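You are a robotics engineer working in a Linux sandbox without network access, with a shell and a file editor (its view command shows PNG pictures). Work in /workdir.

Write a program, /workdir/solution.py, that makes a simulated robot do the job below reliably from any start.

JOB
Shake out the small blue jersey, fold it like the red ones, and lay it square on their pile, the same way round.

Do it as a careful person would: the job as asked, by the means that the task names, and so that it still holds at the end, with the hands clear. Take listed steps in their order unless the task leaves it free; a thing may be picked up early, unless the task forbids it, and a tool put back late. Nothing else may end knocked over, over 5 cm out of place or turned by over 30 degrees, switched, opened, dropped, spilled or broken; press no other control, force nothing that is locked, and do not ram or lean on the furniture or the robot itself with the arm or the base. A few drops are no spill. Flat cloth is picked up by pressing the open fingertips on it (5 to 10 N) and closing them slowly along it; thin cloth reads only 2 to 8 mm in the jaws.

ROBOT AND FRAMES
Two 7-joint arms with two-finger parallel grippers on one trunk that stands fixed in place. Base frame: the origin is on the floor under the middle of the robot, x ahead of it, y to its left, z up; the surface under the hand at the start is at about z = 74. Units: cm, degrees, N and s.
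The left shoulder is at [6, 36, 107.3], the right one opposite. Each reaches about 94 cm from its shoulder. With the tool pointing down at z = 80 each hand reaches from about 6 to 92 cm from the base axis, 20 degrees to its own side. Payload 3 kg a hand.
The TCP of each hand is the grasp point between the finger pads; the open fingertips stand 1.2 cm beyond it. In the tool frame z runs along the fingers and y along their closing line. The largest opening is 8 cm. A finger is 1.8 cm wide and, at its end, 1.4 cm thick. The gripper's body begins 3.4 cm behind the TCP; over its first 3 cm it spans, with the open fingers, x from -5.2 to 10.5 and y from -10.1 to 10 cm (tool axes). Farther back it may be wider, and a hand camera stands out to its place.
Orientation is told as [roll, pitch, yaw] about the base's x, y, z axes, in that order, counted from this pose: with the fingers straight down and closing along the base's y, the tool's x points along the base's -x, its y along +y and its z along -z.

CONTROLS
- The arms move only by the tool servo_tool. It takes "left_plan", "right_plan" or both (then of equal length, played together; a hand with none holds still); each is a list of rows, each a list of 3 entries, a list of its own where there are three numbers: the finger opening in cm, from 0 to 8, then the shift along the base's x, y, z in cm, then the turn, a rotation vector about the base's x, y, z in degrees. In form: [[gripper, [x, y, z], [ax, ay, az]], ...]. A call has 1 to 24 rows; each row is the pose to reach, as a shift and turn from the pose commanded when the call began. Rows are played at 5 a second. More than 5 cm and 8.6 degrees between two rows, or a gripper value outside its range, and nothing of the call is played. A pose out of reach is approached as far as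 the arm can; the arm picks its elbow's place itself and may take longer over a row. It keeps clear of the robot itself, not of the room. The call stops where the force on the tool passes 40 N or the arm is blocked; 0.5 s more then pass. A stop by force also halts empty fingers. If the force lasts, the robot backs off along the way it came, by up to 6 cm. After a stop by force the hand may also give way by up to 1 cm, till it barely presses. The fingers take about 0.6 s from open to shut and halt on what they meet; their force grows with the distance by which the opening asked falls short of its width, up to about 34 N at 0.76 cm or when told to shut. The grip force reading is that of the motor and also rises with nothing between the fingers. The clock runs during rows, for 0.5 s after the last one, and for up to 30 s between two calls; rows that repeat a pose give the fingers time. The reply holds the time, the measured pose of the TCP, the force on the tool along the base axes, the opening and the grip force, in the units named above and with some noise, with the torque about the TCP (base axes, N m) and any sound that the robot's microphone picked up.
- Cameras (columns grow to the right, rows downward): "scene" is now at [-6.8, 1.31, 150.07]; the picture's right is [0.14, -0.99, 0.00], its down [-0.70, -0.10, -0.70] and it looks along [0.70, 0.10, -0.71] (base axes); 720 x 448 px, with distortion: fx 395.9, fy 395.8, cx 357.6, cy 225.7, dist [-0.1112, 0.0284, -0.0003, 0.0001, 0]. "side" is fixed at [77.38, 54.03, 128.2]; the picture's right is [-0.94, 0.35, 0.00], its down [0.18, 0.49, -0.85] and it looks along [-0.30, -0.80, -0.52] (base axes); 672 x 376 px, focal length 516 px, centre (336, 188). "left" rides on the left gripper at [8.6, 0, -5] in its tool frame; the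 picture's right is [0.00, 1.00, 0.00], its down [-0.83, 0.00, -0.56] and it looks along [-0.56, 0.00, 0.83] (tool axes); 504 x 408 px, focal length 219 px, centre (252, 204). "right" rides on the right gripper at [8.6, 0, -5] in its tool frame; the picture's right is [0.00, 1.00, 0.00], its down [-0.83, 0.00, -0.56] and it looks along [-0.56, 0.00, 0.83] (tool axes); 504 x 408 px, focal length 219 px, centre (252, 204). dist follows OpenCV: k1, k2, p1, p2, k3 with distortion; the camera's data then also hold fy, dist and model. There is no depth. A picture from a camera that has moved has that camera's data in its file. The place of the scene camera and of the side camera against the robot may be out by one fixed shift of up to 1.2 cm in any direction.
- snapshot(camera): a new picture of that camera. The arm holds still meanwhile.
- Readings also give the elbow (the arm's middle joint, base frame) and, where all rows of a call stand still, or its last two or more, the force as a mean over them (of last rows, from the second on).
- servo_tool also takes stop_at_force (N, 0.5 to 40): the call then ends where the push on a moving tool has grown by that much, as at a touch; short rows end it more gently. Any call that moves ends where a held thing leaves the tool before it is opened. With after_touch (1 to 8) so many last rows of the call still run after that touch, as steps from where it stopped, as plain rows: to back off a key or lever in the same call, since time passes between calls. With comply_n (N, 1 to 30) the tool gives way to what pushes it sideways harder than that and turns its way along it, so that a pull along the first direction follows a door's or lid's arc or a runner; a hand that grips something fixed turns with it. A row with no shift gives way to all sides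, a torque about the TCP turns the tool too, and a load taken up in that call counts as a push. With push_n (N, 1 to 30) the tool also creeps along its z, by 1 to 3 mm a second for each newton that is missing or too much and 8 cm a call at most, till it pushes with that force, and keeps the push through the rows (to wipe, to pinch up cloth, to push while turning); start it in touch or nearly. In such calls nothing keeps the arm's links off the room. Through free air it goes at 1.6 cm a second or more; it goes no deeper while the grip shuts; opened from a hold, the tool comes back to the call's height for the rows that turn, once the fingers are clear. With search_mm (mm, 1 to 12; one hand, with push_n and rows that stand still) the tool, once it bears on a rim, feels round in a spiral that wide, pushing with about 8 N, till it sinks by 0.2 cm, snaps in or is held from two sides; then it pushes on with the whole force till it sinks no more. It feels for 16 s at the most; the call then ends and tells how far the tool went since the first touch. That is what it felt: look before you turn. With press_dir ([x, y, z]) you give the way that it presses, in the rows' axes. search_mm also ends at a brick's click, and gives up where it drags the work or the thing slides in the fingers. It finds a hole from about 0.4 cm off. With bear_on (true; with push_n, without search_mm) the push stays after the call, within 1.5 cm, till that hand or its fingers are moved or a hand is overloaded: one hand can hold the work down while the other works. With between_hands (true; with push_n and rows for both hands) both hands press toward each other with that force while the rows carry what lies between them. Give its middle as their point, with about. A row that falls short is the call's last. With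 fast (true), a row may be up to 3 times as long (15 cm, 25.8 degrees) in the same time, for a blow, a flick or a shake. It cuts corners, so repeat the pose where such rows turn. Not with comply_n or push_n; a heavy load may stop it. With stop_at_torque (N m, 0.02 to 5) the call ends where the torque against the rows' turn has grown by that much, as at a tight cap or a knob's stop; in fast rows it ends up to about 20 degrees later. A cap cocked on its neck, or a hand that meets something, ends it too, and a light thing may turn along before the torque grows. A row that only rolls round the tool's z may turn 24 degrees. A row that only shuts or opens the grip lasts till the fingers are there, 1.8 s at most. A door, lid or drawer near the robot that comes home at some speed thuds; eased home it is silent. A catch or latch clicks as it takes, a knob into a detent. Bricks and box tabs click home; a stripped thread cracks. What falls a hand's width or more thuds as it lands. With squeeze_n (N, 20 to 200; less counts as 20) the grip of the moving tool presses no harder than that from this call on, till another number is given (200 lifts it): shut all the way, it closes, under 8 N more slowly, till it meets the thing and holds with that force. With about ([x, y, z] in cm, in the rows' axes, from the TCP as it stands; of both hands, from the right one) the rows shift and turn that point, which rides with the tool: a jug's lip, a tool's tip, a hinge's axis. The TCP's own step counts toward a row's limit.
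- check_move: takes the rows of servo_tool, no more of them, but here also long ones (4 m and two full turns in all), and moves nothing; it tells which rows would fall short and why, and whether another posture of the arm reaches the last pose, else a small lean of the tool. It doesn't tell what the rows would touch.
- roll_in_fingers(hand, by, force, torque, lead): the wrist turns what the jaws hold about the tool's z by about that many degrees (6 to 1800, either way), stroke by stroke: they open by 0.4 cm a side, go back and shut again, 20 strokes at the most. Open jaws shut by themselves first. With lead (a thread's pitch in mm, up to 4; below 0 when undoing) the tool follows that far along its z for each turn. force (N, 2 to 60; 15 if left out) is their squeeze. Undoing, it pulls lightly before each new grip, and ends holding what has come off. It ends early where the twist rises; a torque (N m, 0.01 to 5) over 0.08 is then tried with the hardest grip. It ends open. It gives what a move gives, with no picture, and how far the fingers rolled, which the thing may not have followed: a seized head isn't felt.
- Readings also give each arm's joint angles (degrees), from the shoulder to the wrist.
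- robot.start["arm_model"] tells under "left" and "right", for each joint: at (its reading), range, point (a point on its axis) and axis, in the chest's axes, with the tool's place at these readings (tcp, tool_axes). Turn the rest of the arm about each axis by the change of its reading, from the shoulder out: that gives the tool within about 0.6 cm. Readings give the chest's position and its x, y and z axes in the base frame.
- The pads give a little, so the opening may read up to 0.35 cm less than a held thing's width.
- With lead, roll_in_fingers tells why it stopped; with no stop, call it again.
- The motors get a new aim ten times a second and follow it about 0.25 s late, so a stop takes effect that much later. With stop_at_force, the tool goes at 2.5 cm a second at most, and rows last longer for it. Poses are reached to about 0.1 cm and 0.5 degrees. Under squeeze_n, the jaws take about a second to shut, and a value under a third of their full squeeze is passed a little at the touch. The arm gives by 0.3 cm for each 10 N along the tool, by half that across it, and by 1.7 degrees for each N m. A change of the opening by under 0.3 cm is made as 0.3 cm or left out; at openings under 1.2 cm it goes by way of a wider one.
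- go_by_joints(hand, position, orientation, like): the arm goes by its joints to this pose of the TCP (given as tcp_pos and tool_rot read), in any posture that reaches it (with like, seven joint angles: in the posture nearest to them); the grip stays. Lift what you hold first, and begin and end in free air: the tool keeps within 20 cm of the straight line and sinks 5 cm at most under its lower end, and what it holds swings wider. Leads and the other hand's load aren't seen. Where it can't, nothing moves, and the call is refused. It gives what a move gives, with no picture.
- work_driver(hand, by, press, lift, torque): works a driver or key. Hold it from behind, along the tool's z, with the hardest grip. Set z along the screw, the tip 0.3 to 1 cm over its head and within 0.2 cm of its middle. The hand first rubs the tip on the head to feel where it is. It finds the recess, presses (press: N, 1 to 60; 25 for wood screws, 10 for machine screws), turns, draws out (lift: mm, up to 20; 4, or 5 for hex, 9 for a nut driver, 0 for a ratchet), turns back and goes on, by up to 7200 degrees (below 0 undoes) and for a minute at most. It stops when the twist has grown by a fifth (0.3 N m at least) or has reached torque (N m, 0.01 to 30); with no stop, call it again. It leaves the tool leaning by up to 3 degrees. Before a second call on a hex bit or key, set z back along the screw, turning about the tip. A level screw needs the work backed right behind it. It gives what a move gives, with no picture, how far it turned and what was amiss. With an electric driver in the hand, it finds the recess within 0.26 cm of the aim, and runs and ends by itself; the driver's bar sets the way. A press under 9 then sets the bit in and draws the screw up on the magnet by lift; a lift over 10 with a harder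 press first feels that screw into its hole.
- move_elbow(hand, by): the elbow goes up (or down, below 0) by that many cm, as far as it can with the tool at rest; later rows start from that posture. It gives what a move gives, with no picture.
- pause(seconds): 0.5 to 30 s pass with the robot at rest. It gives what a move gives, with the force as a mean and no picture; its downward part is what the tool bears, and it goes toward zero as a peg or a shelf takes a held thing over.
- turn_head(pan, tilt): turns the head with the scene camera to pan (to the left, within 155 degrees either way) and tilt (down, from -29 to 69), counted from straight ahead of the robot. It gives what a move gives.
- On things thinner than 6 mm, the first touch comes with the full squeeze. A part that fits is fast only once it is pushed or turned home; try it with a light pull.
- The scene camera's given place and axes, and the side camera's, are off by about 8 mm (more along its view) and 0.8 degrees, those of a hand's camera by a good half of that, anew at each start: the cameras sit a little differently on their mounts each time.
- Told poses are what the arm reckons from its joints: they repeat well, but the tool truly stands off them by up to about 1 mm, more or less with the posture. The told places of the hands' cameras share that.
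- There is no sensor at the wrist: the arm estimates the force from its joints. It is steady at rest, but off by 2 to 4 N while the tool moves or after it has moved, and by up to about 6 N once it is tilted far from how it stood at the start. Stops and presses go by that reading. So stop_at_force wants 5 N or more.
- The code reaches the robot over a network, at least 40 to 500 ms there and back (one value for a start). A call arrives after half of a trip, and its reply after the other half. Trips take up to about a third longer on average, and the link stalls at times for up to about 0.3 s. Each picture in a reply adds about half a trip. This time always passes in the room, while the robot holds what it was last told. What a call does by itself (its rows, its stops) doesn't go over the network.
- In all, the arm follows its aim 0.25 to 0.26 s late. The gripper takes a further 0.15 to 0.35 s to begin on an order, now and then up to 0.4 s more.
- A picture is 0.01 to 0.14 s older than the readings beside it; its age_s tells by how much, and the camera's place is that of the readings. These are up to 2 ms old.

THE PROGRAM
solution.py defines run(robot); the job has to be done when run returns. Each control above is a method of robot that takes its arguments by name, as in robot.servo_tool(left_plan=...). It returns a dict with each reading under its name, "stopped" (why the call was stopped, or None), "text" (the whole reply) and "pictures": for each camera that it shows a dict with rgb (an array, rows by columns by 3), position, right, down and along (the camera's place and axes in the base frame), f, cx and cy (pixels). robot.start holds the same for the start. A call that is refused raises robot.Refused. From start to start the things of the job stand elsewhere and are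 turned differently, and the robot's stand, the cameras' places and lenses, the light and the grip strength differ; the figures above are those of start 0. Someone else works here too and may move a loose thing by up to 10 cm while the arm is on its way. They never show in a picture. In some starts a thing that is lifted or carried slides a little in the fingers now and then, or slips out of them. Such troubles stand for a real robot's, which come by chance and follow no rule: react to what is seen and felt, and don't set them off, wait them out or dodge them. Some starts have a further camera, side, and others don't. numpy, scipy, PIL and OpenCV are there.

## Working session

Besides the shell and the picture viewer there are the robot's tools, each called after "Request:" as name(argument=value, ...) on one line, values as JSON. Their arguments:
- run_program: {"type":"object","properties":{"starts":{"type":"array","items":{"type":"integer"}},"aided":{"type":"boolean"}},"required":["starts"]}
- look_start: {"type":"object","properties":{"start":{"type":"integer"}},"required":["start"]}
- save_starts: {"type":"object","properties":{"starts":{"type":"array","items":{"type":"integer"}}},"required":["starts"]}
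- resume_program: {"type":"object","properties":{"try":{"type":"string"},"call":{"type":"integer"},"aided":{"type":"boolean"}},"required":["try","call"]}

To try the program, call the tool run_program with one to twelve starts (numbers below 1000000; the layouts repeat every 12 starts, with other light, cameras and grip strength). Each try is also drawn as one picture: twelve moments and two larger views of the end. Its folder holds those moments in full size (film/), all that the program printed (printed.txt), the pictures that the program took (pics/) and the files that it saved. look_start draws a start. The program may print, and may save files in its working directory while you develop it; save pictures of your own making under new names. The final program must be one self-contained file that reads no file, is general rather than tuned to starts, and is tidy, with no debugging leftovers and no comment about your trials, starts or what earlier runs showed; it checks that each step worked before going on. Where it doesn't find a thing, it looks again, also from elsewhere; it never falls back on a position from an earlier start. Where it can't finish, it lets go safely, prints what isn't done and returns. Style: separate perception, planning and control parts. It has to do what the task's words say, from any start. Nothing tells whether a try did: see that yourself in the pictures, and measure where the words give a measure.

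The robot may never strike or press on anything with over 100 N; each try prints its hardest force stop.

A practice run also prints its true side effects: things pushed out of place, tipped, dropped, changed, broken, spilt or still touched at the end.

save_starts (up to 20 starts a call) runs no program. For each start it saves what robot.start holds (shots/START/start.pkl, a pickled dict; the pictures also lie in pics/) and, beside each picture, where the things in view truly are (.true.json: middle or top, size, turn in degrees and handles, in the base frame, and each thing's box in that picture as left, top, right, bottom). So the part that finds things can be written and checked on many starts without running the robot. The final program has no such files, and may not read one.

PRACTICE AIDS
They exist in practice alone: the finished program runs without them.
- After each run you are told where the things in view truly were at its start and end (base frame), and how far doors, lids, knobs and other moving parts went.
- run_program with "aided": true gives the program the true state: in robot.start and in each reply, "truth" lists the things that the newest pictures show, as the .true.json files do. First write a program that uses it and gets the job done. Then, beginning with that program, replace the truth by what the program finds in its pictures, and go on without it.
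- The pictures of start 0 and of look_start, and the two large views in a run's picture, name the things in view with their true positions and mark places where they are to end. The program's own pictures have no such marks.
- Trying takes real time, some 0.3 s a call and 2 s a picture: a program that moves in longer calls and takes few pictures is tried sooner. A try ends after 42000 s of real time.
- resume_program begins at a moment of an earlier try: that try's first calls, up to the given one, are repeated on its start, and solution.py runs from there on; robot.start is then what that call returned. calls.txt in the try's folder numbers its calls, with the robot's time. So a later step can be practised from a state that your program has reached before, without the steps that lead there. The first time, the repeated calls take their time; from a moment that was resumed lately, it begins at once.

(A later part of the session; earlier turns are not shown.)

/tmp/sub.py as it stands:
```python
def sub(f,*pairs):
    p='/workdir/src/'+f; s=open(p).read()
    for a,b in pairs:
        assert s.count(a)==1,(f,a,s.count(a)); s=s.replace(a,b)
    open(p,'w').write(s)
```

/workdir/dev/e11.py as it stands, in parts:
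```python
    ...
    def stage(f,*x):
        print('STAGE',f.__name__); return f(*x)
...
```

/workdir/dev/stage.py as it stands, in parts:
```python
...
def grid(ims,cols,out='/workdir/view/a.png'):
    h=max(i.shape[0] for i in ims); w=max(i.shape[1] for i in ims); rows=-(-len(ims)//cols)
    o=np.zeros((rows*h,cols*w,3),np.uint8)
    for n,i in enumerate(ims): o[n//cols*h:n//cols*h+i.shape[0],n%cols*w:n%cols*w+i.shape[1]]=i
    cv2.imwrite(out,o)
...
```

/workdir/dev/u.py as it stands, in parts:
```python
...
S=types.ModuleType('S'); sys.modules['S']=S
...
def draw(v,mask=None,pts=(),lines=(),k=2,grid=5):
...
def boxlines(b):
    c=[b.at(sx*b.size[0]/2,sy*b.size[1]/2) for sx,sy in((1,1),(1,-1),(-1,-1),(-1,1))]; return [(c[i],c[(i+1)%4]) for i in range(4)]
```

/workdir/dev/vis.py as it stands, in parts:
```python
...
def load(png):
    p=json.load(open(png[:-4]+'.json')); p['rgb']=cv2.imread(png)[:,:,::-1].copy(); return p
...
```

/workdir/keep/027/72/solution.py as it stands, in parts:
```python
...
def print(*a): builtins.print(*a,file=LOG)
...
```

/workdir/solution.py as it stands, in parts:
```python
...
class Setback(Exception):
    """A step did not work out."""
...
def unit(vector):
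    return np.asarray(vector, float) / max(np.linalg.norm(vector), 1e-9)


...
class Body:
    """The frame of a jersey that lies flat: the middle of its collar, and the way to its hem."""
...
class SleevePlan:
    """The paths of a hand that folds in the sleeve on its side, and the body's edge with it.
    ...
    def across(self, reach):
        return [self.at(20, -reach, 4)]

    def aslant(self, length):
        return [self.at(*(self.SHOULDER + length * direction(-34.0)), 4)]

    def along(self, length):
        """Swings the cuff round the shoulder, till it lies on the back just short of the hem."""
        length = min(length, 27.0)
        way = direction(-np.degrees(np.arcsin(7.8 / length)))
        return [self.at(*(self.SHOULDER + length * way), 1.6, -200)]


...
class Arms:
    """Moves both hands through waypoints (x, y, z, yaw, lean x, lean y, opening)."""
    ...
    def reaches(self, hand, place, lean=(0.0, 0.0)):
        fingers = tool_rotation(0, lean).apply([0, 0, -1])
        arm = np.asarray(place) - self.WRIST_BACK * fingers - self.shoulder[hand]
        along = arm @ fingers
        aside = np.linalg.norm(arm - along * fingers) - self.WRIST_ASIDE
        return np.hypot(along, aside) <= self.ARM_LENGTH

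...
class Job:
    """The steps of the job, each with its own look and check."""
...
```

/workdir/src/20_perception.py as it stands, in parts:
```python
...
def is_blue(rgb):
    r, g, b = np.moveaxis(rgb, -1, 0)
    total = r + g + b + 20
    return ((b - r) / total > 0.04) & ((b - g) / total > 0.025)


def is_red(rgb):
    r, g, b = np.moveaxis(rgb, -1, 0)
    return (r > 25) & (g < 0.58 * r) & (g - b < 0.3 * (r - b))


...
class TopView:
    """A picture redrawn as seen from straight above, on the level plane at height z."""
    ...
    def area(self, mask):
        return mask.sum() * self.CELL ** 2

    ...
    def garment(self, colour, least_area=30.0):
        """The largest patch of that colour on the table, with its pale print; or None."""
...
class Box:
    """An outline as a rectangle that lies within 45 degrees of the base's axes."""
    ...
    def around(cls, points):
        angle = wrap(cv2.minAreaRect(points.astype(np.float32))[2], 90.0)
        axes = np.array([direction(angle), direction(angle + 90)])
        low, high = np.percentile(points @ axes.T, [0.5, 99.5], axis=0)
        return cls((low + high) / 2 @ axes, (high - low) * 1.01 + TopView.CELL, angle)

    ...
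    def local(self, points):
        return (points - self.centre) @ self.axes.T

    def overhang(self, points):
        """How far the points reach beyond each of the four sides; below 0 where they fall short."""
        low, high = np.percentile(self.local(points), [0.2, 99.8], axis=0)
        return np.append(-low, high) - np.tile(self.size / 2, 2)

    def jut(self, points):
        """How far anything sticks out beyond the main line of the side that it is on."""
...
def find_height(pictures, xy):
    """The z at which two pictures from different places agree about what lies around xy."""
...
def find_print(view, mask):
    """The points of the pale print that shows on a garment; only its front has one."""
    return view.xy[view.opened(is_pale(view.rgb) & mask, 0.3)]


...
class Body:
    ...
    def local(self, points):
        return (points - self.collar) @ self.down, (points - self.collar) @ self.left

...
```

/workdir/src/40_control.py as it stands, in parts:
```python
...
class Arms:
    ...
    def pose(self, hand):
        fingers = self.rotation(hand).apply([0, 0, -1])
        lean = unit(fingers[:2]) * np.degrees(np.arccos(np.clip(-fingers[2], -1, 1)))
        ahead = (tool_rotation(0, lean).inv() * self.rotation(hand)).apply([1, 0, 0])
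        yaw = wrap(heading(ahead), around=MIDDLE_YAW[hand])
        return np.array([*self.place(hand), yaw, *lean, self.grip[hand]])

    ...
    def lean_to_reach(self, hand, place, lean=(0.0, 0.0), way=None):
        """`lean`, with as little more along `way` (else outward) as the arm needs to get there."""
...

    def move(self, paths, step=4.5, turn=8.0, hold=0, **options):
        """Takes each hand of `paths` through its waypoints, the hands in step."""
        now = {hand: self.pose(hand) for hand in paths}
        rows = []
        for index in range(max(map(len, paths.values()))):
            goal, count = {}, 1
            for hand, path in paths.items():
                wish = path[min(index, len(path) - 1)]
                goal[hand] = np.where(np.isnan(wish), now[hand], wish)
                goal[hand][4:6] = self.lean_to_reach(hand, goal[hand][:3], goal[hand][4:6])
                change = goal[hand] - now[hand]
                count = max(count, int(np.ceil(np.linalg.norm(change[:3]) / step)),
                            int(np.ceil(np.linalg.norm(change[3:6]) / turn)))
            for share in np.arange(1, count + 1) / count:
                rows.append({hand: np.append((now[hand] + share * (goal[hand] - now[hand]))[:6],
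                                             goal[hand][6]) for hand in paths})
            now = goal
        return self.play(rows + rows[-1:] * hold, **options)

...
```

```bash
cd /workdir; cat > /tmp/tb.py <<'E'

import traceback
_j=Job.clear_up
def cu(s):
    print(s.middle,s.near,s.camera_error,s.body,s.pile); traceback.print_exc(); raise SystemExit
Job.clear_up=cu
E
cat src/[0-9]*.py /tmp/tb.py > solution.py; python3 -W ignore dev/mock.py 69 2>&1 | grep -v "^    " | tail -20; cat src/[0-9]*.py > solution.py; grep -h "drawn\|  body" keep/02[67]/{61,69,66,73,78,81}/log.txt 2>/dev/null | cut -c1-140 | head -70
```

```text
NoneType: None
Setback: the right hand cannot reach [74. 20. 80.].
7.902479721901813 38.0 {'left': 0.0, 'right': np.float64(1.5)} Body(collar=array([47.46912195,  7.96001327]), down=array([ 0.99999906, -0.00137163]), length=np.float64(33.5721010364033)) Box(centre=array([ 62.45325608, -35.59752028]), size=array([18.582, 18.38 ]), yaw=0.0)
  body Body(collar=array([45.9,  6.5]), down=array([1., 0.]), length=np.float64(35.19044615473777)) 
  body Body(collar=array([45.9,  6.5]), down=array([1., 0.]), length=np.float64(35.269340187498614)) 
  body Body(collar=array([46.5,  6.7]), down=array([1., 0.]), length=np.float64(34.95604281218716)) 
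  drawn across 11.9
  drawn aslant 27.5
  body Body(collar=array([46.5,  6.7]), down=array([1., 0.]), length=np.float64(34.97658489606375)) 
  drawn across 10.9
  drawn aslant 26.0
  body Body(collar=array([46.6,  6.8]), down=array([1., 0.]), length=np.float64(34.92165257800156)) 
  body Body(collar=array([47.2,  9. ]), down=array([ 1., -0.]), length=np.float64(35.13040457745421)) 
  body Body(collar=array([47.3,  9.4]), down=array([ 1., -0.]), length=np.float64(35.04281327223903)) 
  body Body(collar=array([48. ,  9.6]), down=array([ 1., -0.]), length=np.float64(34.87958924438924)) 
  drawn across 13.9
  drawn aslant 27.7
  body Body(collar=array([48. ,  9.5]), down=array([ 1., -0.]), length=np.float64(34.85061939125261)) 
  drawn across 10.0
  drawn aslant 25.6
  body Body(collar=array([48. ,  9.5]), down=array([ 1., -0.]), length=np.float64(34.80715841570505)) 
  body Body(collar=array([46.8,  5.7]), down=array([1., 0.]), length=np.float64(35.08659373414884)) 
  body Body(collar=array([46.6,  5.1]), down=array([1. , 0.1]), length=np.float64(35.31779778996957)) 
  body Body(collar=array([47. ,  5.7]), down=array([1. , 0.1]), length=np.float64(34.960718015242314)) 
  drawn across 9.5
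  drawn aslant 24.5
  body Body(collar=array([47.1,  5.6]), down=array([1. , 0.1]), length=np.float64(34.92254186178419)) 
  drawn across 15.0
  drawn aslant 24.5
  body Body(collar=array([47. ,  5.8]), down=array([1. , 0.1]), length=np.float64(35.07288662823473)) 
  body Body(collar=array([46.6,  7.2]), down=array([1., 0.]), length=np.float64(35.36060168583074)) 
  body Body(collar=array([47.1,  6.9]), down=array([1., 0.]), length=np.float64(34.82291728662834)) 
  body Body(collar=array([47.6,  7.1]), down=array([1., 0.]), length=np.float64(34.656062167553486)) 
  drawn across 10.9
  drawn aslant 24.5
  body Body(collar=array([47.8,  7.1]), down=array([1., 0.]), length=np.float64(34.54257716244507)) 
  drawn across 10.9
  drawn aslant 24.5
  body Body(collar=array([47.8,  7.2]), down=array([1., 0.]), length=np.float64(34.437201651521214)) 
  body Body(collar=array([46.3,  7.5]), down=array([1., 0.]), length=np.float64(35.329596843624614)) 
  body Body(collar=array([46.5,  7. ]), down=array([1., 0.]), length=np.float64(35.067320715537534)) 
  body Body(collar=array([46.7,  7.1]), down=array([1., 0.]), length=np.float64(35.17872025892389)) 
  drawn across 12.9
  drawn aslant 26.7
  body Body(collar=array([46.7,  7.1]), down=array([1., 0.]), length=np.float64(35.21628951621251)) 
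  drawn across 14.2
  drawn aslant 25.5
  body Body(collar=array([46.6,  7.2]), down=array([1., 0.]), length=np.float64(35.30469279262015)) 
  body Body(collar=array([46.9,  8.8]), down=array([ 1., -0.]), length=np.float64(35.196870731580404)) 
  body Body(collar=array([47.6,  8.7]), down=array([ 1., -0.]), length=np.float64(34.53714335283772)) 
  body Body(collar=array([48. ,  8.7]), down=array([ 1., -0.]), length=np.float64(34.66024731711278)) 
  drawn across 14.7
  drawn aslant 27.5
  body Body(collar=array([48. ,  8.6]), down=array([ 1., -0.]), length=np.float64(34.61828265766898)) 
  drawn across 15.0
  drawn aslant 25.5
  body Body(collar=array([48. ,  8.5]), down=array([ 1., -0.]), length=np.float64(34.622548646167786)) 
  body Body(collar=array([45.4,  7.5]), down=array([ 1., -0.]), length=np.float64(36.01916109398698)) 
  body Body(collar=array([45.5,  7.5]), down=array([ 1., -0.]), length=np.float64(35.90632540034578)) 
  body Body(collar=array([45.7,  7.4]), down=array([ 1., -0.]), length=np.float64(35.73750961570612)) 
  drawn across 13.3
  drawn aslant 25.5
  body Body(collar=array([45.7,  7.3]), down=array([ 1., -0.]), length=np.float64(35.65067913428453)) 
  drawn across 14.5
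  drawn aslant 25.5
  body Body(collar=array([45.8,  7.4]), down=array([ 1., -0.]), length=np.float64(35.723834262680725)) 
```

```bash
cd /workdir; cat > /tmp/r.py <<'E'
import sys,types,pickle,numpy as np
M=types.ModuleType('M'); sys.modules['M']=M
exec(compile(open('/workdir/solution.py').read(),'solution.py','exec'),M.__dict__)
class Rb: start=pickle.load(open('/workdir/shots/69/start.pkl','rb'))
a=M.Arms(Rb()); print(a.shoulder)
def need(hand,p):
    way=M.unit((p[:3]-a.shoulder[hand])[:2])
    for m in range(0,70):
        if a.reaches(hand,p[:3],m*way): return m, round(min(45,23+4*max(0,p[2]-76)))
    return 99,round(min(45,23+4*max(0,p[2]-76)))
for c in ((46.5,6.7),(48,9.5),(47.5,8),(45.7,7.4),(48,3),(47,0)):
    b=M.Body(np.array(c),np.array([1.,0]),35); p=M.SleevePlan('right',b)
    print(c,'across',[need('right',p.across(r)[0]) for r in (9.5,12,15)],'aslant',[need('right',p.aslant(l)[0]) for l in (25.5,26.5,27.5,29)],'along',[need('right',p.along(l)[0]) for l in (25.5,27)])
for c in ((46.5,0),(48,-2),(47.5,2)):
    b=M.Body(np.array(c),np.array([1.,0]),35); p=M.SleevePlan('left',b)
    print(c,'across',[need('left',p.across(r)[0]) for r in (9.5,12,15)],'aslant',[need('left',p.aslant(l)[0]) for l in (25.5,26.5,27.5,29)],'along',[need('left',p.along(l)[0]) for l in (25.5,27)])
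E
python3 /tmp/r.py; for k in 61 66 69; do python3 - <<E
import pickle;s=pickle.load(open('/workdir/shots/$k/start.pkl','rb'));print(s['chest position'],s['arm_model']['right']['point'][0])
E
done; grep -B12 "drawn aslant 25.6" keep/026/61/log.txt | grep "R \[" | cut -c1-150
```

```text
{'left': array([  6.  ,  36.  , 107.29]), 'right': array([  6.  , -36.  , 107.29])}
(46.5, 6.7) across [(3, 37), (8, 37), (15, 37)] aslant [(21, 37), (25, 37), (30, 37), (42, 37)] along [(17, 27), (22, 27)]
(48, 9.5) across [(12, 37), (19, 37), (28, 37)] aslant [(36, 37), (99, 37), (99, 37), (99, 37)] along [(30, 27), (42, 27)]
(47.5, 8) across [(8, 37), (14, 37), (21, 37)] aslant [(28, 37), (34, 37), (43, 37), (99, 37)] along [(24, 27), (30, 27)]
(45.7, 7.4) across [(3, 37), (8, 37), (15, 37)] aslant [(20, 37), (24, 37), (29, 37), (40, 37)] along [(16, 27), (21, 27)]
(48, 3) across [(0, 37), (4, 37), (10, 37)] aslant [(16, 37), (20, 37), (25, 37), (33, 37)] along [(14, 27), (19, 27)]
(47, 0) across [(0, 37), (0, 37), (2, 37)] aslant [(8, 37), (11, 37), (14, 37), (20, 37)] along [(6, 27), (10, 27)]
(46.5, 0) across [(0, 37), (0, 37), (1, 37)] aslant [(6, 37), (10, 37), (13, 37), (18, 37)] along [(5, 27), (9, 27)]
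(48, -2) across [(0, 37), (2, 37), (8, 37)] aslant [(14, 37), (18, 37), (22, 37), (29, 37)] along [(12, 27), (17, 27)]
(47.5, 2) across [(0, 37), (0, 37), (0, 37)] aslant [(5, 37), (9, 37), (12, 37), (17, 37)] along [(4, 27), (9, 27)]
[0.0, -0.01, 107.29] [6.0, -36.0, 0.0]
[0.0, -0.01, 107.29] [6.0, -36.0, 0.0]
[-0.0, -0.0, 107.29] [6.0, -36.0, 0.0]
      w  R [9.  9.3 9.3 9.4 8.7 7.8 7.7 8.  0.  0.  0.  0.  0.  0.  0.  0. ]
  #346 t=581.5 r=13659 n=1 R [74.2 19.2 79.5] [ -11.   32. -160.] F[-1.2 -0.5 -0.7] w0.44 g28.2 J[  27.   79.   24.   46.  -38.   25. -148.] E[ 33. -1
      w  R [8.4 8.8 8.7 8.4 7.5 7.2 7.3 0.  0.  0.  0.  0.  0.  0.  0.  0. ]
```

```bash
cd /workdir; cat > /tmp/e3.py <<'E'
exec(open('/tmp/sub.py').read())
sub('40_control.py',
('''    def move(self, paths''','''    def attainable(self, hand, pose):
        """The pose with the lean that the arm needs; at the end of its reach, up to 3 cm short."""
        back = np.append(unit((self.shoulder[hand] - pose[:3])[:2]), 0.0)
        for short in np.linspace(0.0, 3.0, 13):
            place = pose[:3] + short * back
            with suppress(Setback):
                return np.array([*place, pose[3], *self.lean_to_reach(hand, place, pose[4:6]), pose[6]])
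        raise Setback(f"the {hand} hand cannot reach {np.round(pose[:3])}")

    def move(self, paths'''),
('''                goal[hand] = np.where(np.isnan(wish), now[hand], wish)
                goal[hand][4:6] = self.lean_to_reach(hand, goal[hand][:3], goal[hand][4:6])
''','''                goal[hand] = self.attainable(hand, np.where(np.isnan(wish), now[hand], wish))
'''))
E
python3 /tmp/e3.py; cat src/[0-9]*.py > solution.py; python3 -m py_compile solution.py; awk 'length>104' solution.py; python3 -W ignore dev/mock.py 60 61 62 63 64 65 66 67 68 69 70 71 2>&1 | uniq | tr '\n' ' '; python3 - <<'E'
import re
# largest leans met in real runs, to see how near other steps come to the reach limit
import glob,numpy as np
from scipy.spatial.transform import Rotation as R
best={}
for f in glob.glob('/workdir/keep/02[67]/*/log.txt'):
    st=''
    for l in open(f):
        if l.startswith('STAGE'): st=l.split()[1]
        for h,p,r in re.findall(r' ([LR]) \[([^\]]*)\] \[([^\]]*)\] F',l):
            p=np.array(p.split(),float); r=np.array(r.split(),float)
            if p[2]>82: continue
            lean=np.degrees(np.arccos(R.from_euler('xyz',r,degrees=True).apply([0,0,1])[2]))
            if lean>best.get((st,h),(0,))[0]: best[st,h]=(round(lean),p,f[-14:-8])
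print()
for k,v in sorted(best.items()): print(k,v)
E
```

```text
Done. 60 t 369 Setback: the jersey's front is not smooth. Done. 61 t 1082 Done. 62 t 370 Done. 63 t 346 Done. 64 t 369 Done. 65 t 349 Setback: the jersey's front is not smooth. Done. 66 t 1123 Done. 67 t 346 Done. 68 t 370 Setback: the jersey's front is not smooth. Done. 69 t 1082 Done. 70 t 369 Done. 71 t 349 
('fetch_pile', 'R') (6, array([ 84.8, -19. ,  76.8]), '027/76')
('fold_in_half', 'L') (13, array([78.5, 13.4, 77.7]), '026/61')
('fold_in_half', 'R') (17, array([77.9,  3.7, 77.7]), '026/66')
('fold_sleeve', 'L') (18, array([ 75.3, -12.6,  79.5]), '027/83')
('fold_sleeve', 'R') (34, array([74.2, 19.2, 79.5]), '026/61')
('lay_flat', 'L') (1, array([76.4, 13.6, 78. ]), '026/70')
('lay_flat', 'R') (5, array([79. , -2.4, 77.2]), '026/61')
('return_pile', 'R') (25, array([ 62. , -25.6,  75.9]), '026/61')
('see_packet', 'L') (16, array([67.2, 15.1, 76.3]), '026/61')
('see_packet', 'R') (16, array([64.3, -6. , 76.2]), '026/62')
('smooth', 'L') (1, array([41. , 21.5, 75.4]), '026/63')
('smooth', 'R') (0, array([ 45.4, -22.4,  78. ]), '026/67')
('take_cuffs', 'L') (1, array([55.7, -8.7, 75.5]), '026/60')
('take_cuffs', 'R') (0, array([67.8,  8.5, 75.8]), '026/66')
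('tuck', 'L') (1, array([74.5, 15.5, 75.5]), '027/72')
('tuck', 'R') (4, array([75.4,  3.4, 76.3]), '026/61')<stdin>:13: RuntimeWarning: invalid value encountered in arccos
```

```bash
cd /workdir; mkdir -p keep/src028; cp src/*.py keep/src028/; cat src/[0-9]*.py > solution.py; python3 -m py_compile solution.py; cp solution.py keep/solution028.py
ls runs | tail -3
```

```text
027_start81
027_start82
027_start83
```

Request:
run_program(starts=[84,85,86,87,88,89,90,91,92,93,94,95], aided=false)

```text
start 84: the program ran to its end; ended at 349 s after 188 calls; force stops 0; side effects: none; picture: runs/028_start84/film.png
truly, at the start (base frame, cm): small blue jersey middle [69.5, 1.0, 76.2], its own corners (two of the hem, then the upper outer ends) [[63.6, -0.8, 74.2], [62.0, 4.6, 74.2], [71.2, 4.2, 75.4], [76.9, 1.1, 75.7]], the middle of its top edge [68.2, 13.1, 74.2], 20% lying open; folded red jersey middle [67.5, -40.6, 77.8], turned -89.0 degrees; folded red jersey middle [67.0, -41.0, 75.3], turned -91.0 degrees
truly, at the end (base frame, cm): small blue jersey middle [66.3, -40.3, 80.5], its own corners (two of the hem, then the upper outer ends) [[74.5, -44.3, 80.7], [71.8, -35.1, 80.0], [70.7, -43.8, 80.9], [68.2, -37.1, 81.3]], the middle of its top edge [75.0, -40.4, 79.7], 23% lying open; hall light switch middle [55.0, -59.6, 110.9], turned to 50.0 degrees (shut 0.0, open 50.0); folded red jersey middle [68.3, -40.6, 77.8], turned -88.0 degrees; folded red jersey middle [68.3, -40.8, 75.3], turned -90.0 degrees
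truly, parts that move: hall light switch turns from 0 (shut) to 50 (open) degrees: 50 at the start, 50 to 50 on the way, 50 at the end
Done.

start 85: the program ran to its end; ended at 389 s after 191 calls; force stops 0; side effects: none; picture: runs/028_start85/film.png
truly, at the start (base frame, cm): small blue jersey middle [63.2, 9.1, 76.2], its own corners (two of the hem, then the upper outer ends) [[57.1, 10.0, 74.2], [58.0, 15.6, 74.2], [66.1, 11.2, 75.4], [69.9, 5.9, 75.7]], the middle of its top edge [67.2, 20.6, 74.2], 20% lying open; folded red jersey middle [62.5, -35.6, 77.8], turned -89.0 degrees; folded red jersey middle [62.0, -36.0, 75.3], turned -91.0 degrees
truly, at the end (base frame, cm): small blue jersey middle [62.5, -35.2, 80.5], its own corners (two of the hem, then the upper outer ends) [[70.5, -40.7, 81.3], [71.1, -30.3, 80.4], [62.4, -41.7, 80.6], [64.7, -31.4, 80.7]], the middle of its top edge [70.9, -34.3, 80.3], 24% lying open; hall light switch middle [50.0, -54.6, 110.9], turned to 50.0 degrees (shut 0.0, open 50.0); folded red jersey middle [63.9, -35.0, 77.8], turned -89.0 degrees; folded red jersey middle [63.9, -35.3, 75.3], turned -91.0 degrees
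truly, parts that move: hall light switch turns from 0 (shut) to 50 (open) degrees: 50 at the start, 50 to 50 on the way, 50 at the end
Done.

start 86: the program ran to its end; ended at 863 s after 426 calls; force stops 0; side effects: none; picture: runs/028_start86/film.png
truly, at the start (base frame, cm): small blue jersey middle [64.5, -6.6, 76.2], its own corners (two of the hem, then the upper outer ends) [[58.3, -6.2, 74.2], [58.6, -0.7, 74.2], [67.2, -4.2, 75.4], [71.5, -9.1, 75.7]], the middle of its top edge [67.4, 5.2, 74.2], 20% lying open; hall light switch middle [55.0, -69.6, 110.9], turned to 50.0 degrees (shut 0.0, open 50.0); folded red jersey middle [67.5, -50.6, 77.8], turned -89.0 degrees
truly, at the end (base frame, cm): small blue jersey middle [67.5, -50.2, 80.4], its own corners (two of the hem, then the upper outer ends) [[73.6, -53.4, 80.4], [74.7, -45.5, 80.0], [73.1, -53.8, 81.1], [70.2, -46.5, 81.8]], the middle of its top edge [77.0, -49.4, 79.8], 24% lying open; folded red jersey middle [69.0, -50.0, 77.8], turned -88.0 degrees; hall light switch middle [55.0, -69.6, 110.9], turned to 50.0 degrees (shut 0.0, open 50.0); folded red jersey middle [68.9, -50.1, 75.3], turned -90.0 degrees
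truly, parts that move: hall light switch turns from 0 (shut) to 50 (open) degrees: 50 at the start, 50 to 50 on the way, 50 at the end
Setback: a part of the jersey sticks out.
Setback: the jersey lies on its back.
Done.

start 87: the program ran to its end; ended at 345 s after 189 calls; force stops 0; side effects: none; picture: runs/028_start87/film.png
truly, at the start (base frame, cm): small blue jersey middle [68.1, -4.0, 76.2], its own corners (two of the hem, then the upper outer ends) [[62.0, -4.6, 74.2], [61.6, 1.0, 74.2], [70.5, -1.3, 75.4], [75.4, -5.5, 75.7]], the middle of its top edge [69.4, 8.1, 74.2], 20% lying open; folded red jersey middle [67.5, -40.6, 77.8], turned -89.0 degrees; folded red jersey middle [67.0, -41.0, 75.3], turned -91.0 degrees; hall light switch middle [55.0, -59.6, 110.9], turned to 50.0 degrees (shut 0.0, open 50.0)
truly, at the end (base frame, cm): small blue jersey middle [67.1, -40.6, 80.5], its own corners (two of the hem, then the upper outer ends) [[75.3, -42.3, 80.3], [71.7, -34.4, 80.8], [69.0, -47.4, 80.4], [69.5, -38.8, 80.6]], the middle of its top edge [75.5, -39.6, 79.7], 22% lying open; hall light switch middle [55.0, -59.6, 110.9], turned to 50.0 degrees (shut 0.0, open 50.0); folded red jersey middle [68.7, -40.7, 77.8], turned -88.0 degrees; folded red jersey middle [68.6, -40.9, 75.3], turned -90.0 degrees
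truly, parts that move: hall light switch turns from 0 (shut) to 50 (open) degrees: 50 at the start, 50 to 50 on the way, 50 at the end
Done.

start 88: the program ran to its end; ended at 369 s after 183 calls; force stops 0; side effects: none; picture: runs/028_start88/film.png
truly, at the start (base frame, cm): small blue jersey middle [72.6, -5.1, 76.2], its own corners (two of the hem, then the upper outer ends) [[66.5, -6.1, 74.2], [65.6, -0.6, 74.2], [74.7, -2.1, 75.4], [80.0, -5.9, 75.7]], the middle of its top edge [72.9, 7.1, 74.2], 20% lying open; folded red jersey middle [72.5, -40.6, 77.8], turned -89.0 degrees; folded red jersey middle [72.0, -41.0, 75.3], turned -91.0 degrees; hall light switch middle [60.0, -59.6, 110.9], turned to 50.0 degrees (shut 0.0, open 50.0)
truly, at the end (base frame, cm): small blue jersey middle [72.3, -40.3, 80.5], its own corners (two of the hem, then the upper outer ends) [[79.4, -42.6, 80.5], [78.2, -35.4, 80.6], [76.9, -43.1, 80.8], [75.7, -37.1, 81.0]], the middle of its top edge [81.2, -40.9, 79.7], 23% lying open; hall light switch middle [60.0, -59.6, 110.9], turned to 50.0 degrees (shut 0.0, open 50.0); folded red jersey middle [73.6, -40.9, 77.8], turned -89.0 degrees; folded red jersey middle [73.5, -41.2, 75.3], turned -91.0 degrees
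truly, parts that move: hall light switch turns from 0 (shut) to 50 (open) degrees: 50 at the start, 50 to 50 on the way, 50 at the end
Done.

start 89: the program ran to its end; ended at 357 s after 189 calls; force stops 0; side effects: none; picture: runs/028_start89/film.png
truly, at the start (base frame, cm): small blue jersey middle [76.5, -13.6, 76.2], its own corners (two of the hem, then the upper outer ends) [[70.3, -13.0, 74.2], [70.9, -7.5, 74.2], [79.3, -11.4, 75.4], [83.3, -16.5, 75.7]], the middle of its top edge [79.9, -2.0, 74.2], 20% lying open; folded red jersey middle [72.5, -50.6, 77.8], turned -89.0 degrees; hall light switch middle [60.0, -69.6, 110.9], turned to 50.0 degrees (shut 0.0, open 50.0); folded red jersey middle [72.0, -51.0, 75.3], turned -91.0 degrees
truly, at the end (base frame, cm): small blue jersey middle [72.6, -49.8, 80.4], its own corners (two of the hem, then the upper outer ends) [[81.0, -51.5, 79.8], [78.2, -45.2, 80.1], [75.4, -51.1, 80.1], [74.1, -45.3, 81.2]], the middle of its top edge [81.8, -49.5, 79.8], 23% lying open; hall light switch middle [60.0, -69.6, 110.9], turned to 50.0 degrees (shut 0.0, open 50.0); folded red jersey middle [74.0, -50.6, 77.8], turned -89.0 degrees; folded red jersey middle [73.9, -50.7, 75.3], turned -91.0 degrees
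truly, parts that move: hall light switch turns from 0 (shut) to 50 (open) degrees: 50 at the start, 50 to 50 on the way, 50 at the end
Done.

start 90: the program ran to its end; ended at 420 s after 189 calls; force stops 0; side effects: none; picture: runs/028_start90/film.png
truly, at the start (base frame, cm): small blue jersey middle [71.1, 1.9, 76.2], its own corners (two of the hem, then the upper outer ends) [[65.3, 3.9, 74.2], [67.2, 9.2, 74.2], [74.4, 3.5, 75.4], [77.1, -2.4, 75.7]], the middle of its top edge [77.2, 12.4, 74.2], 20% lying open; folded red jersey middle [67.5, -35.6, 77.8], turned -89.0 degrees; folded red jersey middle [67.0, -36.0, 75.3], turned -91.0 degrees; hall light switch middle [55.0, -54.6, 110.9], turned to 50.0 degrees (shut 0.0, open 50.0)
truly, at the end (base frame, cm): small blue jersey middle [67.5, -36.2, 80.6], its own corners (two of the hem, then the upper outer ends) [[72.3, -42.2, 80.4], [74.7, -31.4, 81.1], [70.8, -39.0, 80.8], [71.5, -31.2, 81.4]], the middle of its top edge [76.2, -36.0, 79.7], 23% lying open; hall light switch middle [55.0, -54.6, 110.9], turned to 50.0 degrees (shut 0.0, open 50.0); folded red jersey middle [69.0, -36.3, 77.8], turned -88.0 degrees; folded red jersey middle [68.9, -36.5, 75.3], turned -90.0 degrees
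truly, parts that move: hall light switch turns from 0 (shut) to 50 (open) degrees: 50 at the start, 50 to 50 on the way, 50 at the end
Done.

start 91: the program ran to its end; ended at 366 s after 189 calls; force stops 0; side effects: none; picture: runs/028_start91/film.png
truly, at the start (base frame, cm): small blue jersey middle [69.5, 3.6, 76.2], its own corners (two of the hem, then the upper outer ends) [[63.7, 5.8, 74.2], [65.7, 11.0, 74.2], [72.8, 5.1, 75.4], [75.4, -0.9, 75.7]], the middle of its top edge [75.9, 14.0, 74.2], 20% lying open; folded red jersey middle [67.5, -40.6, 77.8], turned -89.0 degrees; folded red jersey middle [67.0, -41.0, 75.3], turned -91.0 degrees; hall light switch middle [55.0, -59.6, 110.9], turned to 50.0 degrees (shut 0.0, open 50.0)
truly, at the end (base frame, cm): small blue jersey middle [67.8, -41.1, 80.5], its own corners (two of the hem, then the upper outer ends) [[75.8, -47.0, 81.0], [75.7, -35.4, 80.5], [71.5, -43.1, 80.2], [70.8, -38.1, 80.7]], the middle of its top edge [76.8, -41.8, 79.8], 22% lying open; hall light switch middle [55.0, -59.6, 110.9], turned to 50.0 degrees (shut 0.0, open 50.0); folded red jersey middle [68.8, -41.2, 77.8], turned -89.0 degrees; folded red jersey middle [68.7, -41.5, 75.3], turned -91.0 degrees
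truly, parts that move: hall light switch turns from 0 (shut) to 50 (open) degrees: 50 at the start, 50 to 50 on the way, 50 at the end
Done.

start 92: the program ran to its end; ended at 364 s after 187 calls; force stops 0; side effects: none; picture: runs/028_start92/film.png
truly, at the start (base frame, cm): small blue jersey middle [70.9, -9.1, 76.2], its own corners (two of the hem, then the upper outer ends) [[64.7, -9.5, 74.2], [64.4, -3.9, 74.2], [73.3, -6.4, 75.4], [78.1, -10.8, 75.7]], the middle of its top edge [72.4, 3.0, 74.2], 20% lying open; folded red jersey middle [67.5, -50.6, 77.8], turned -89.0 degrees; hall light switch middle [55.0, -69.6, 110.9], turned to 50.0 degrees (shut 0.0, open 50.0); folded red jersey middle [67.0, -51.0, 75.3], turned -91.0 degrees
truly, at the end (base frame, cm): small blue jersey middle [67.6, -50.4, 80.6], its own corners (two of the hem, then the upper outer ends) [[75.4, -56.2, 81.4], [74.2, -43.1, 80.3], [66.7, -58.3, 81.0], [69.2, -47.9, 80.7]], the middle of its top edge [76.4, -51.0, 79.7], 22% lying open; folded red jersey middle [69.1, -50.6, 77.8], turned -89.0 degrees; hall light switch middle [55.0, -69.6, 110.9], turned to 50.0 degrees (shut 0.0, open 50.0); folded red jersey middle [68.9, -50.7, 75.3], turned -91.0 degrees
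truly, parts that move: hall light switch turns from 0 (shut) to 50 (open) degrees: 50 at the start, 50 to 50 on the way, 50 at the end
Done.

start 93: the program ran to its end; ended at 387 s after 189 calls; force stops 0; side effects: none; picture: runs/028_start93/film.png
truly, at the start (base frame, cm): small blue jersey middle [66.6, 2.4, 76.2], its own corners (two of the hem, then the upper outer ends) [[60.9, 4.8, 74.2], [63.0, 9.9, 74.2], [70.0, 3.9, 75.4], [72.5, -2.2, 75.7]], the middle of its top edge [73.2, 12.7, 74.2], 20% lying open; folded red jersey middle [62.5, -35.6, 77.8], turned -89.0 degrees; folded red jersey middle [62.0, -36.0, 75.3], turned -91.0 degrees; hall light switch middle [50.0, -54.6, 110.9], turned to 50.0 degrees (shut 0.0, open 50.0)
truly, at the end (base frame, cm): small blue jersey middle [61.5, -35.9, 80.5], its own corners (two of the hem, then the upper outer ends) [[68.5, -41.8, 80.4], [69.1, -30.7, 81.1], [62.1, -44.2, 80.7], [63.5, -32.5, 81.4]], the middle of its top edge [69.8, -35.6, 79.7], 23% lying open; hall light switch middle [50.0, -54.6, 110.9], turned to 50.0 degrees (shut 0.0, open 50.0); folded red jersey middle [63.3, -35.8, 77.8], turned -89.0 degrees; folded red jersey middle [63.2, -36.1, 75.3], turned -91.0 degrees
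truly, parts that move: hall light switch turns from 0 (shut) to 50 (open) degrees: 50 at the start, 50 to 50 on the way, 50 at the end
Done.

start 94: the program ran to its end; ended at 388 s after 189 calls; force stops 0; side effects: none; picture: runs/028_start94/film.png
truly, at the start (base frame, cm): small blue jersey middle [65.7, 4.0, 76.2], its own corners (two of the hem, then the upper outer ends) [[59.7, 5.2, 74.2], [60.9, 10.7, 74.2], [68.8, 5.9, 75.4], [72.3, 0.4, 75.7]], the middle of its top edge [70.5, 15.2, 74.2], 19% lying open; hall light switch middle [55.0, -59.6, 110.9], turned to 50.0 degrees (shut 0.0, open 50.0); folded red jersey middle [67.5, -40.6, 77.8], turned -89.0 degrees; folded red jersey middle [67.0, -41.0, 75.3], turned -91.0 degrees
truly, at the end (base frame, cm): small blue jersey middle [66.5, -40.6, 80.5], its own corners (two of the hem, then the upper outer ends) [[74.0, -42.7, 80.1], [74.2, -36.2, 81.3], [70.2, -42.8, 80.4], [69.1, -37.6, 80.5]], the middle of its top edge [75.3, -40.3, 79.7], 22% lying open; hall light switch middle [55.0, -59.6, 110.9], turned to 50.0 degrees (shut 0.0, open 50.0); folded red jersey middle [67.9, -40.8, 77.8], turned -88.0 degrees; folded red jersey middle [67.8, -41.1, 75.3], turned -90.0 degrees
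truly, parts that move: hall light switch turns from 0 (shut) to 50 (open) degrees: 50 at the start, 50 to 50 on the way, 50 at the end
Done.

start 95: the program ran to its end; ended at 401 s after 185 calls; force stops 0; side effects: none; picture: runs/028_start95/film.png
truly, at the start (base frame, cm): small blue jersey middle [76.1, -5.9, 76.2], its own corners (two of the hem, then the upper outer ends) [[69.9, -5.4, 74.2], [70.5, 0.2, 74.2], [78.9, -3.6, 75.4], [83.0, -8.7, 75.7]], the middle of its top edge [79.5, 5.7, 74.2], 19% lying open; folded red jersey middle [72.5, -50.6, 77.8], turned -89.0 degrees; folded red jersey middle [72.0, -51.0, 75.3], turned -91.0 degrees
truly, at the end (base frame, cm): small blue jersey middle [72.3, -50.6, 80.5], its own corners (two of the hem, then the upper outer ends) [[78.1, -54.2, 80.5], [79.4, -46.5, 80.6], [77.0, -52.7, 80.4], [75.5, -47.0, 80.9]], the middle of its top edge [81.4, -50.5, 79.7], 22% lying open; hall light switch middle [60.0, -69.6, 110.9], turned to 50.0 degrees (shut 0.0, open 50.0); folded red jersey middle [74.1, -50.8, 77.8], turned -88.0 degrees; folded red jersey middle [73.9, -51.1, 75.3], turned -90.0 degrees
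truly, parts that move: hall light switch turns from 0 (shut) to 50 (open) degrees: 50 at the start, 50 to 50 on the way, 50 at the end
Done.
```

```bash
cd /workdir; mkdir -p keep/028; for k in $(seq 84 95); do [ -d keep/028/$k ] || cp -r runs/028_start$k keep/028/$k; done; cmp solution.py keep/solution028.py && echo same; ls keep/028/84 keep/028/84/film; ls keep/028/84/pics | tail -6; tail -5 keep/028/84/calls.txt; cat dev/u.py
```

```text
same
keep/028/84:
calls.txt
film
film.png
pics
printed.txt
solution.py

keep/028/84/film:
00_0s.png
01_20s.png
02_52s.png
03_78s.png
04_98s.png
05_123s.png
06_146s.png
07_159s.png
08_174s.png
09_211s.png
10_283s.png
11_349s.png
186_right.json
186_right.png
198_right.json
198_right.png
219_right.json
219_right.png
184 342.8 s servo_tool
185 343.8 s servo_tool
186 346.5 s servo_tool
187 346.7 s snapshot
188 348.7 s servo_tool
import sys,os,glob,json,importlib.util,types
import numpy as np, cv2
sys.path.insert(0,'/workdir/dev')
from vis import load
from sheet import sheet
S=types.ModuleType('S'); sys.modules['S']=S
exec(compile(''.join(open(f).read() for f in sorted(glob.glob('/workdir/src/[0-9]*.py'))),'S','exec'),S.__dict__)
np.set_printoptions(precision=1,suppress=True,linewidth=200)
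def draw(v,mask=None,pts=(),lines=(),k=2,grid=5):
    im=np.clip(v.rgb*1.35,0,255).astype(np.uint8)[::-1,::-1,::-1]; im=cv2.resize(im,None,fx=k,fy=k,interpolation=cv2.INTER_CUBIC)
    x1,y1=v.xy[-1,-1]
    px=lambda p:(int(round(((y1-p[1])/v.CELL+.5)*k)),int(round(((x1-p[0])/v.CELL+.5)*k)))
    if mask is not None:
        m=cv2.resize(mask[::-1,::-1].astype(np.uint8),None,fx=k,fy=k,interpolation=cv2.INTER_NEAREST)
        cv2.drawContours(im,cv2.findContours(m,cv2.RETR_LIST,cv2.CHAIN_APPROX_NONE)[0],-1,(0,255,0),1)
    x0,y0=v.xy[0,0]
    if grid:
        for gx in range(int(np.ceil(x0/grid))*grid,int(x1)+1,grid):
            for gy in range(int(np.ceil(y0/grid))*grid,int(y1)+1,grid): cv2.circle(im,px((gx,gy)),1,(255,255,255),-1)
            if gx%10==0: cv2.putText(im,str(gx),(0,px((gx,0))[1]+4),0,0.4,(255,255,255),1)
        for gy in range(int(np.ceil(y0/10))*10,int(y1)+1,10): cv2.putText(im,str(gy),(px((0,gy))[0]-8,im.shape[0]-3),0,0.4,(255,255,255),1)
    for i,p in enumerate(pts): cv2.circle(im,px(p),4,[(0,0,255),(0,255,255),(255,0,255),(255,255,0)][i%4],1+(i==0))
    for a,b in lines: cv2.line(im,px(a),px(b),(0,255,255),1)
    return im
def boxlines(b):
    c=[b.at(sx*b.size[0]/2,sy*b.size[1]/2) for sx,sy in((1,1),(1,-1),(-1,-1),(-1,1))]; return [(c[i],c[(i+1)%4]) for i in range(4)]
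```

View /workdir/runs/028_start84/film.png

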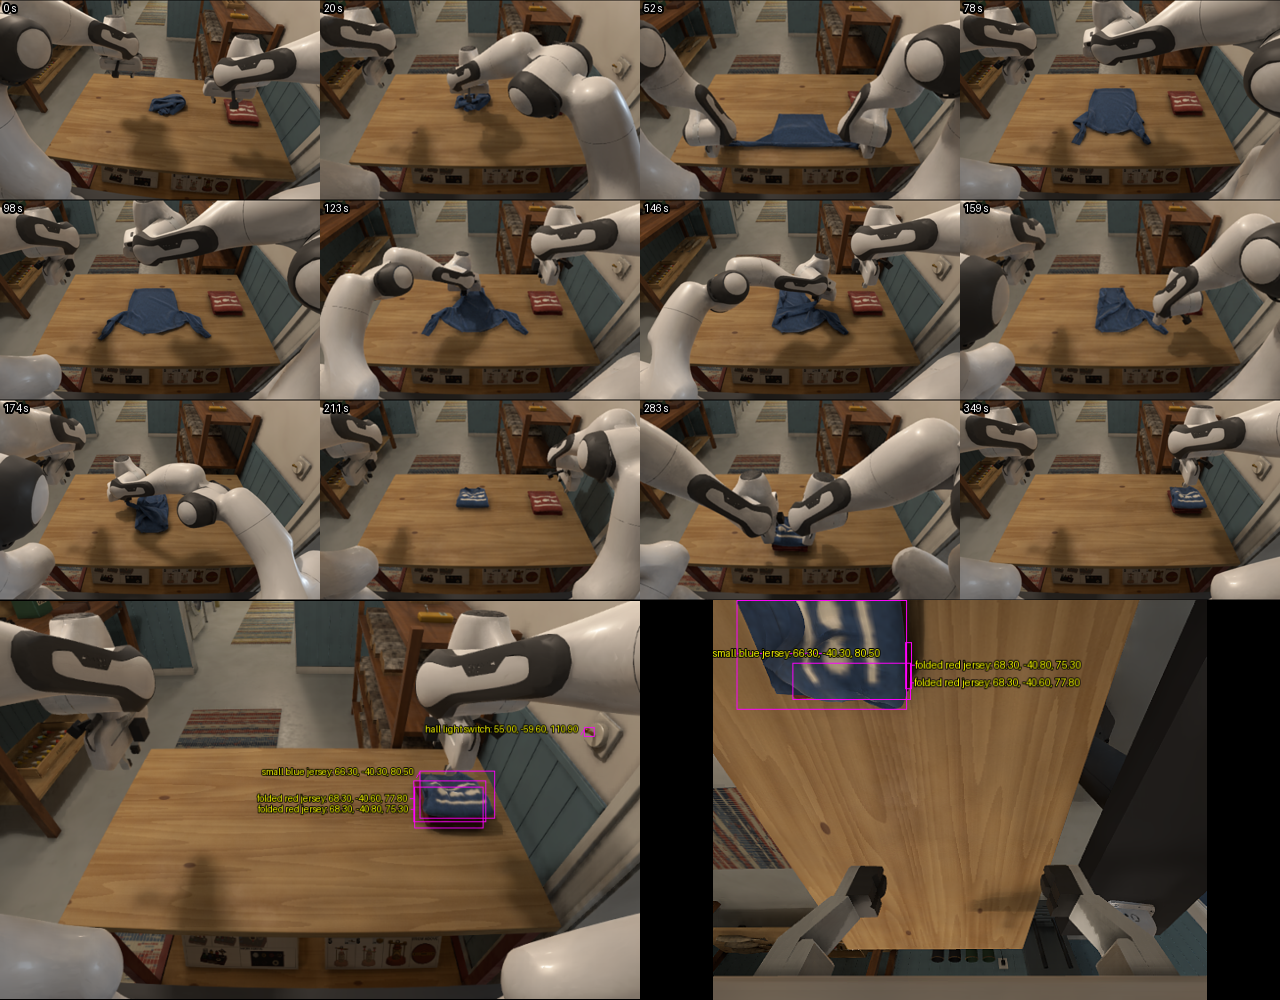

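```bash
cd /workdir; cat > dev/final.py <<'E'
exec(open('/workdir/dev/stage.py').read())
RED={84:(68.3,-40.6,2),85:(63.9,-35.0,1),86:(69.0,-50.0,2),87:(68.7,-40.7,2),88:(73.6,-40.9,1),89:(74.0,-50.6,1),90:(69.0,-36.3,2),91:(68.8,-41.2,1),92:(69.1,-50.6,1),93:(63.3,-35.8,1),94:(67.9,-40.8,2),95:(74.1,-50.8,2)}
C={0:(67.5,-40.6),3:(67.5,-40.6),7:(67.5,-40.6),10:(67.5,-40.6),1:(62.5,-35.6),9:(62.5,-35.6),2:(67.5,-50.6),8:(67.5,-50.6),4:(72.5,-40.6),6:(67.5,-35.6),5:(72.5,-50.6),11:(72.5,-50.6)}
ims=[]
for k,(x,y,yaw) in RED.items():
    d=f'/workdir/keep/028/{k}'
    fs=[f for f in sorted(glob.glob(d+'/pics/[0-9]*_right.png')) if '/000_' not in f]
    home=np.array(C[k%12]); first=[load(f) for f in fs[:2]]
    err=np.clip(S.find_height(first,home+(2,19))-74,-1.5,1.5)
    fix=lambda p,s=(0,0):{**p,'position':np.subtract(p['position'],(s[0],s[1],err))}
    # the camera's sideways error, from the pile whose true place is known at the start
    v=S.TopView(fix(load(fs[2])),77.6,home,(18,18)); b0=S.Box.around(v.xy[v.garment(S.is_red)]); off=b0.centre-(home-(.25,.2))
    pile=S.Box(np.array([x,y]),np.array([18.4,18.3]),yaw)
    out=[]
    for z in (80.0,81.0):
        v=S.TopView(fix(load(fs[-1]),off),z,(x,y),(16,16)); m=v.garment(S.is_blue); P=v.xy[m]; b=S.Box.around(P); pr=S.Box.around(S.find_print(v,m))
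        out.append(f"z{z:.0f} size {b.size} over {pile.overhang(P)}")
    print(k,*out,'yaw %.0f'%(b.yaw-yaw),'jut %.1f'%b.jut(P),'fill %.2f'%(v.area(m)/b.size.prod()),'print',b.local(pr.centre),'cam',off,round(err,1))
    v=S.TopView(fix(load(fs[-1]),off),80.5,(x,y),(16,16)); v.rgb*=1.15
    im=draw(v,lines=boxlines(pile),k=2.2,grid=0); cv2.putText(im,str(k),(8,20),0,0.6,(0,0,0),2); ims.append(im)
grid(ims,4,'/workdir/view/end028.png')
ims=[]
for k in RED:
    f=sorted(glob.glob(f'/workdir/keep/028/{k}/film/*.png'))[-1]; im=cv2.imread(f); h=cv2.cvtColor(im,cv2.COLOR_BGR2RGB).astype(np.float32)
    red=S.is_red(h)&(h[...,1]<0.4*h[...,0]); blue=cv2.dilate((S.is_blue(h)&(h[...,2]>1.25*h[...,0])).astype(np.uint8),np.ones((9,9)))>0
    r,c=np.nonzero(red&blue); r,c=(int(np.median(r)),int(np.median(c))) if len(r) else (im.shape[0]//2,int(im.shape[1]*.7))
    r0,c0=max(r-70,0),max(min(c-65,im.shape[1]-130),0)
    im=cv2.resize(np.clip(im[r0:r0+105,c0:c0+130]*1.5,0,255).astype(np.uint8),None,fx=2.7,fy=2.7,interpolation=cv2.INTER_CUBIC); cv2.putText(im,str(k),(8,20),0,0.6,(0,255,255),2); ims.append(im)
grid(ims,4,'/workdir/view/end028_scene.png')
E
python3 -W ignore dev/final.py
```

```text
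84 z80 size [18.2 19.2] over [ 0.6  0.5 -0.9  0.5] z81 size [17.6 18.8] over [ 0.3  0.2 -1.2  0.3] yaw -2 jut 0.8 fill 0.92 print [-1.7 -0.5] cam [-0.1  0. ] -1.3
85 z80 size [17.9 18.4] over [-0.1  0.3 -0.7 -0.4] z81 size [17.4 17.8] over [-0.3  0.  -0.9 -0.7] yaw -1 jut 0.4 fill 0.93 print [-2.2  0.2] cam [0.3 0.6] -0.8
86 z80 size [17.8 19.4] over [ 0.   0.9 -0.9  0.3] z81 size [17.2 18.8] over [-0.2  0.6 -1.1 -0.1] yaw -2 jut 1.0 fill 0.93 print [-0.7  0.4] cam [0.7 0.2] -0.1
87 z80 size [17.8 18.3] over [ 0.2  0.3 -1.1 -0.1] z81 size [17.2 17.6] over [-0.1 -0.1 -1.3 -0.3] yaw -2 jut 0.8 fill 0.93 print [-1.7  0.5] cam [0.4 0.1] 0.2
88 z80 size [17.6 18.4] over [-0.3  0.  -0.6  0.1] z81 size [17.2 18. ] over [-0.5 -0.3 -1.  -0.1] yaw -1 jut 0.4 fill 0.94 print [-1.4 -0.1] cam [ 0.1 -0.2] 0.5
89 z80 size [17.1 19.2] over [-0.1  0.7 -1.5  0.1] z81 size [16.6 18.7] over [-0.4  0.4 -1.7 -0.1] yaw 1 jut 0.9 fill 0.94 print [-1.2  0.5] cam [0.5 0.6] -0.3
90 z80 size [18.2 19.4] over [ 0.1  0.7 -0.6  0.3] z81 size [17.4 18.9] over [-0.2  0.4 -0.9  0. ] yaw -1 jut 0.5 fill 0.92 print [-1.7 -0.5] cam [-0.2 -0.3] -0.0
91 z80 size [17.4 18.4] over [-0.3  0.2 -0.7 -0. ] z81 size [17. 18.] over [-0.5 -0.  -1.1 -0.2] yaw -1 jut 1.0 fill 0.92 print [-0.3 -0.3] cam [ 0.4 -0.3] -0.3
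92 z80 size [17.4 18.6] over [-0.1  0.3 -1.2  0.2] z81 size [16.8 18. ] over [-0.3  0.  -1.4 -0.2] yaw -1 jut 1.0 fill 0.91 print [-0.9 -0.2] cam [0.3 0.3] -0.5
93 z80 size [18.2 19. ] over [ 0.4  0.7 -1.  -0. ] z81 size [17.4 18.4] over [ 0.1  0.4 -1.2 -0.2] yaw -1 jut 0.8 fill 0.94 print [-1.8  0.4] cam [-0.2 -0.3] -1.1
94 z80 size [17.8 18. ] over [ 0.2  0.1 -0.8 -0.5] z81 size [17.2 17.6] over [-0.1 -0.2 -1.2 -0.7] yaw -2 jut 0.3 fill 0.93 print [-1.4  0.1] cam [ 0.2 -0. ] -0.1
95 z80 size [17.6 18.4] over [ 0.3  0.1 -1.3  0.1] z81 size [17. 18.] over [ 0.1 -0.3 -1.6 -0.2] yaw -2 jut 0.6 fill 0.93 print [-0.9 -0. ] cam [0.2 0. ] 0.5
```

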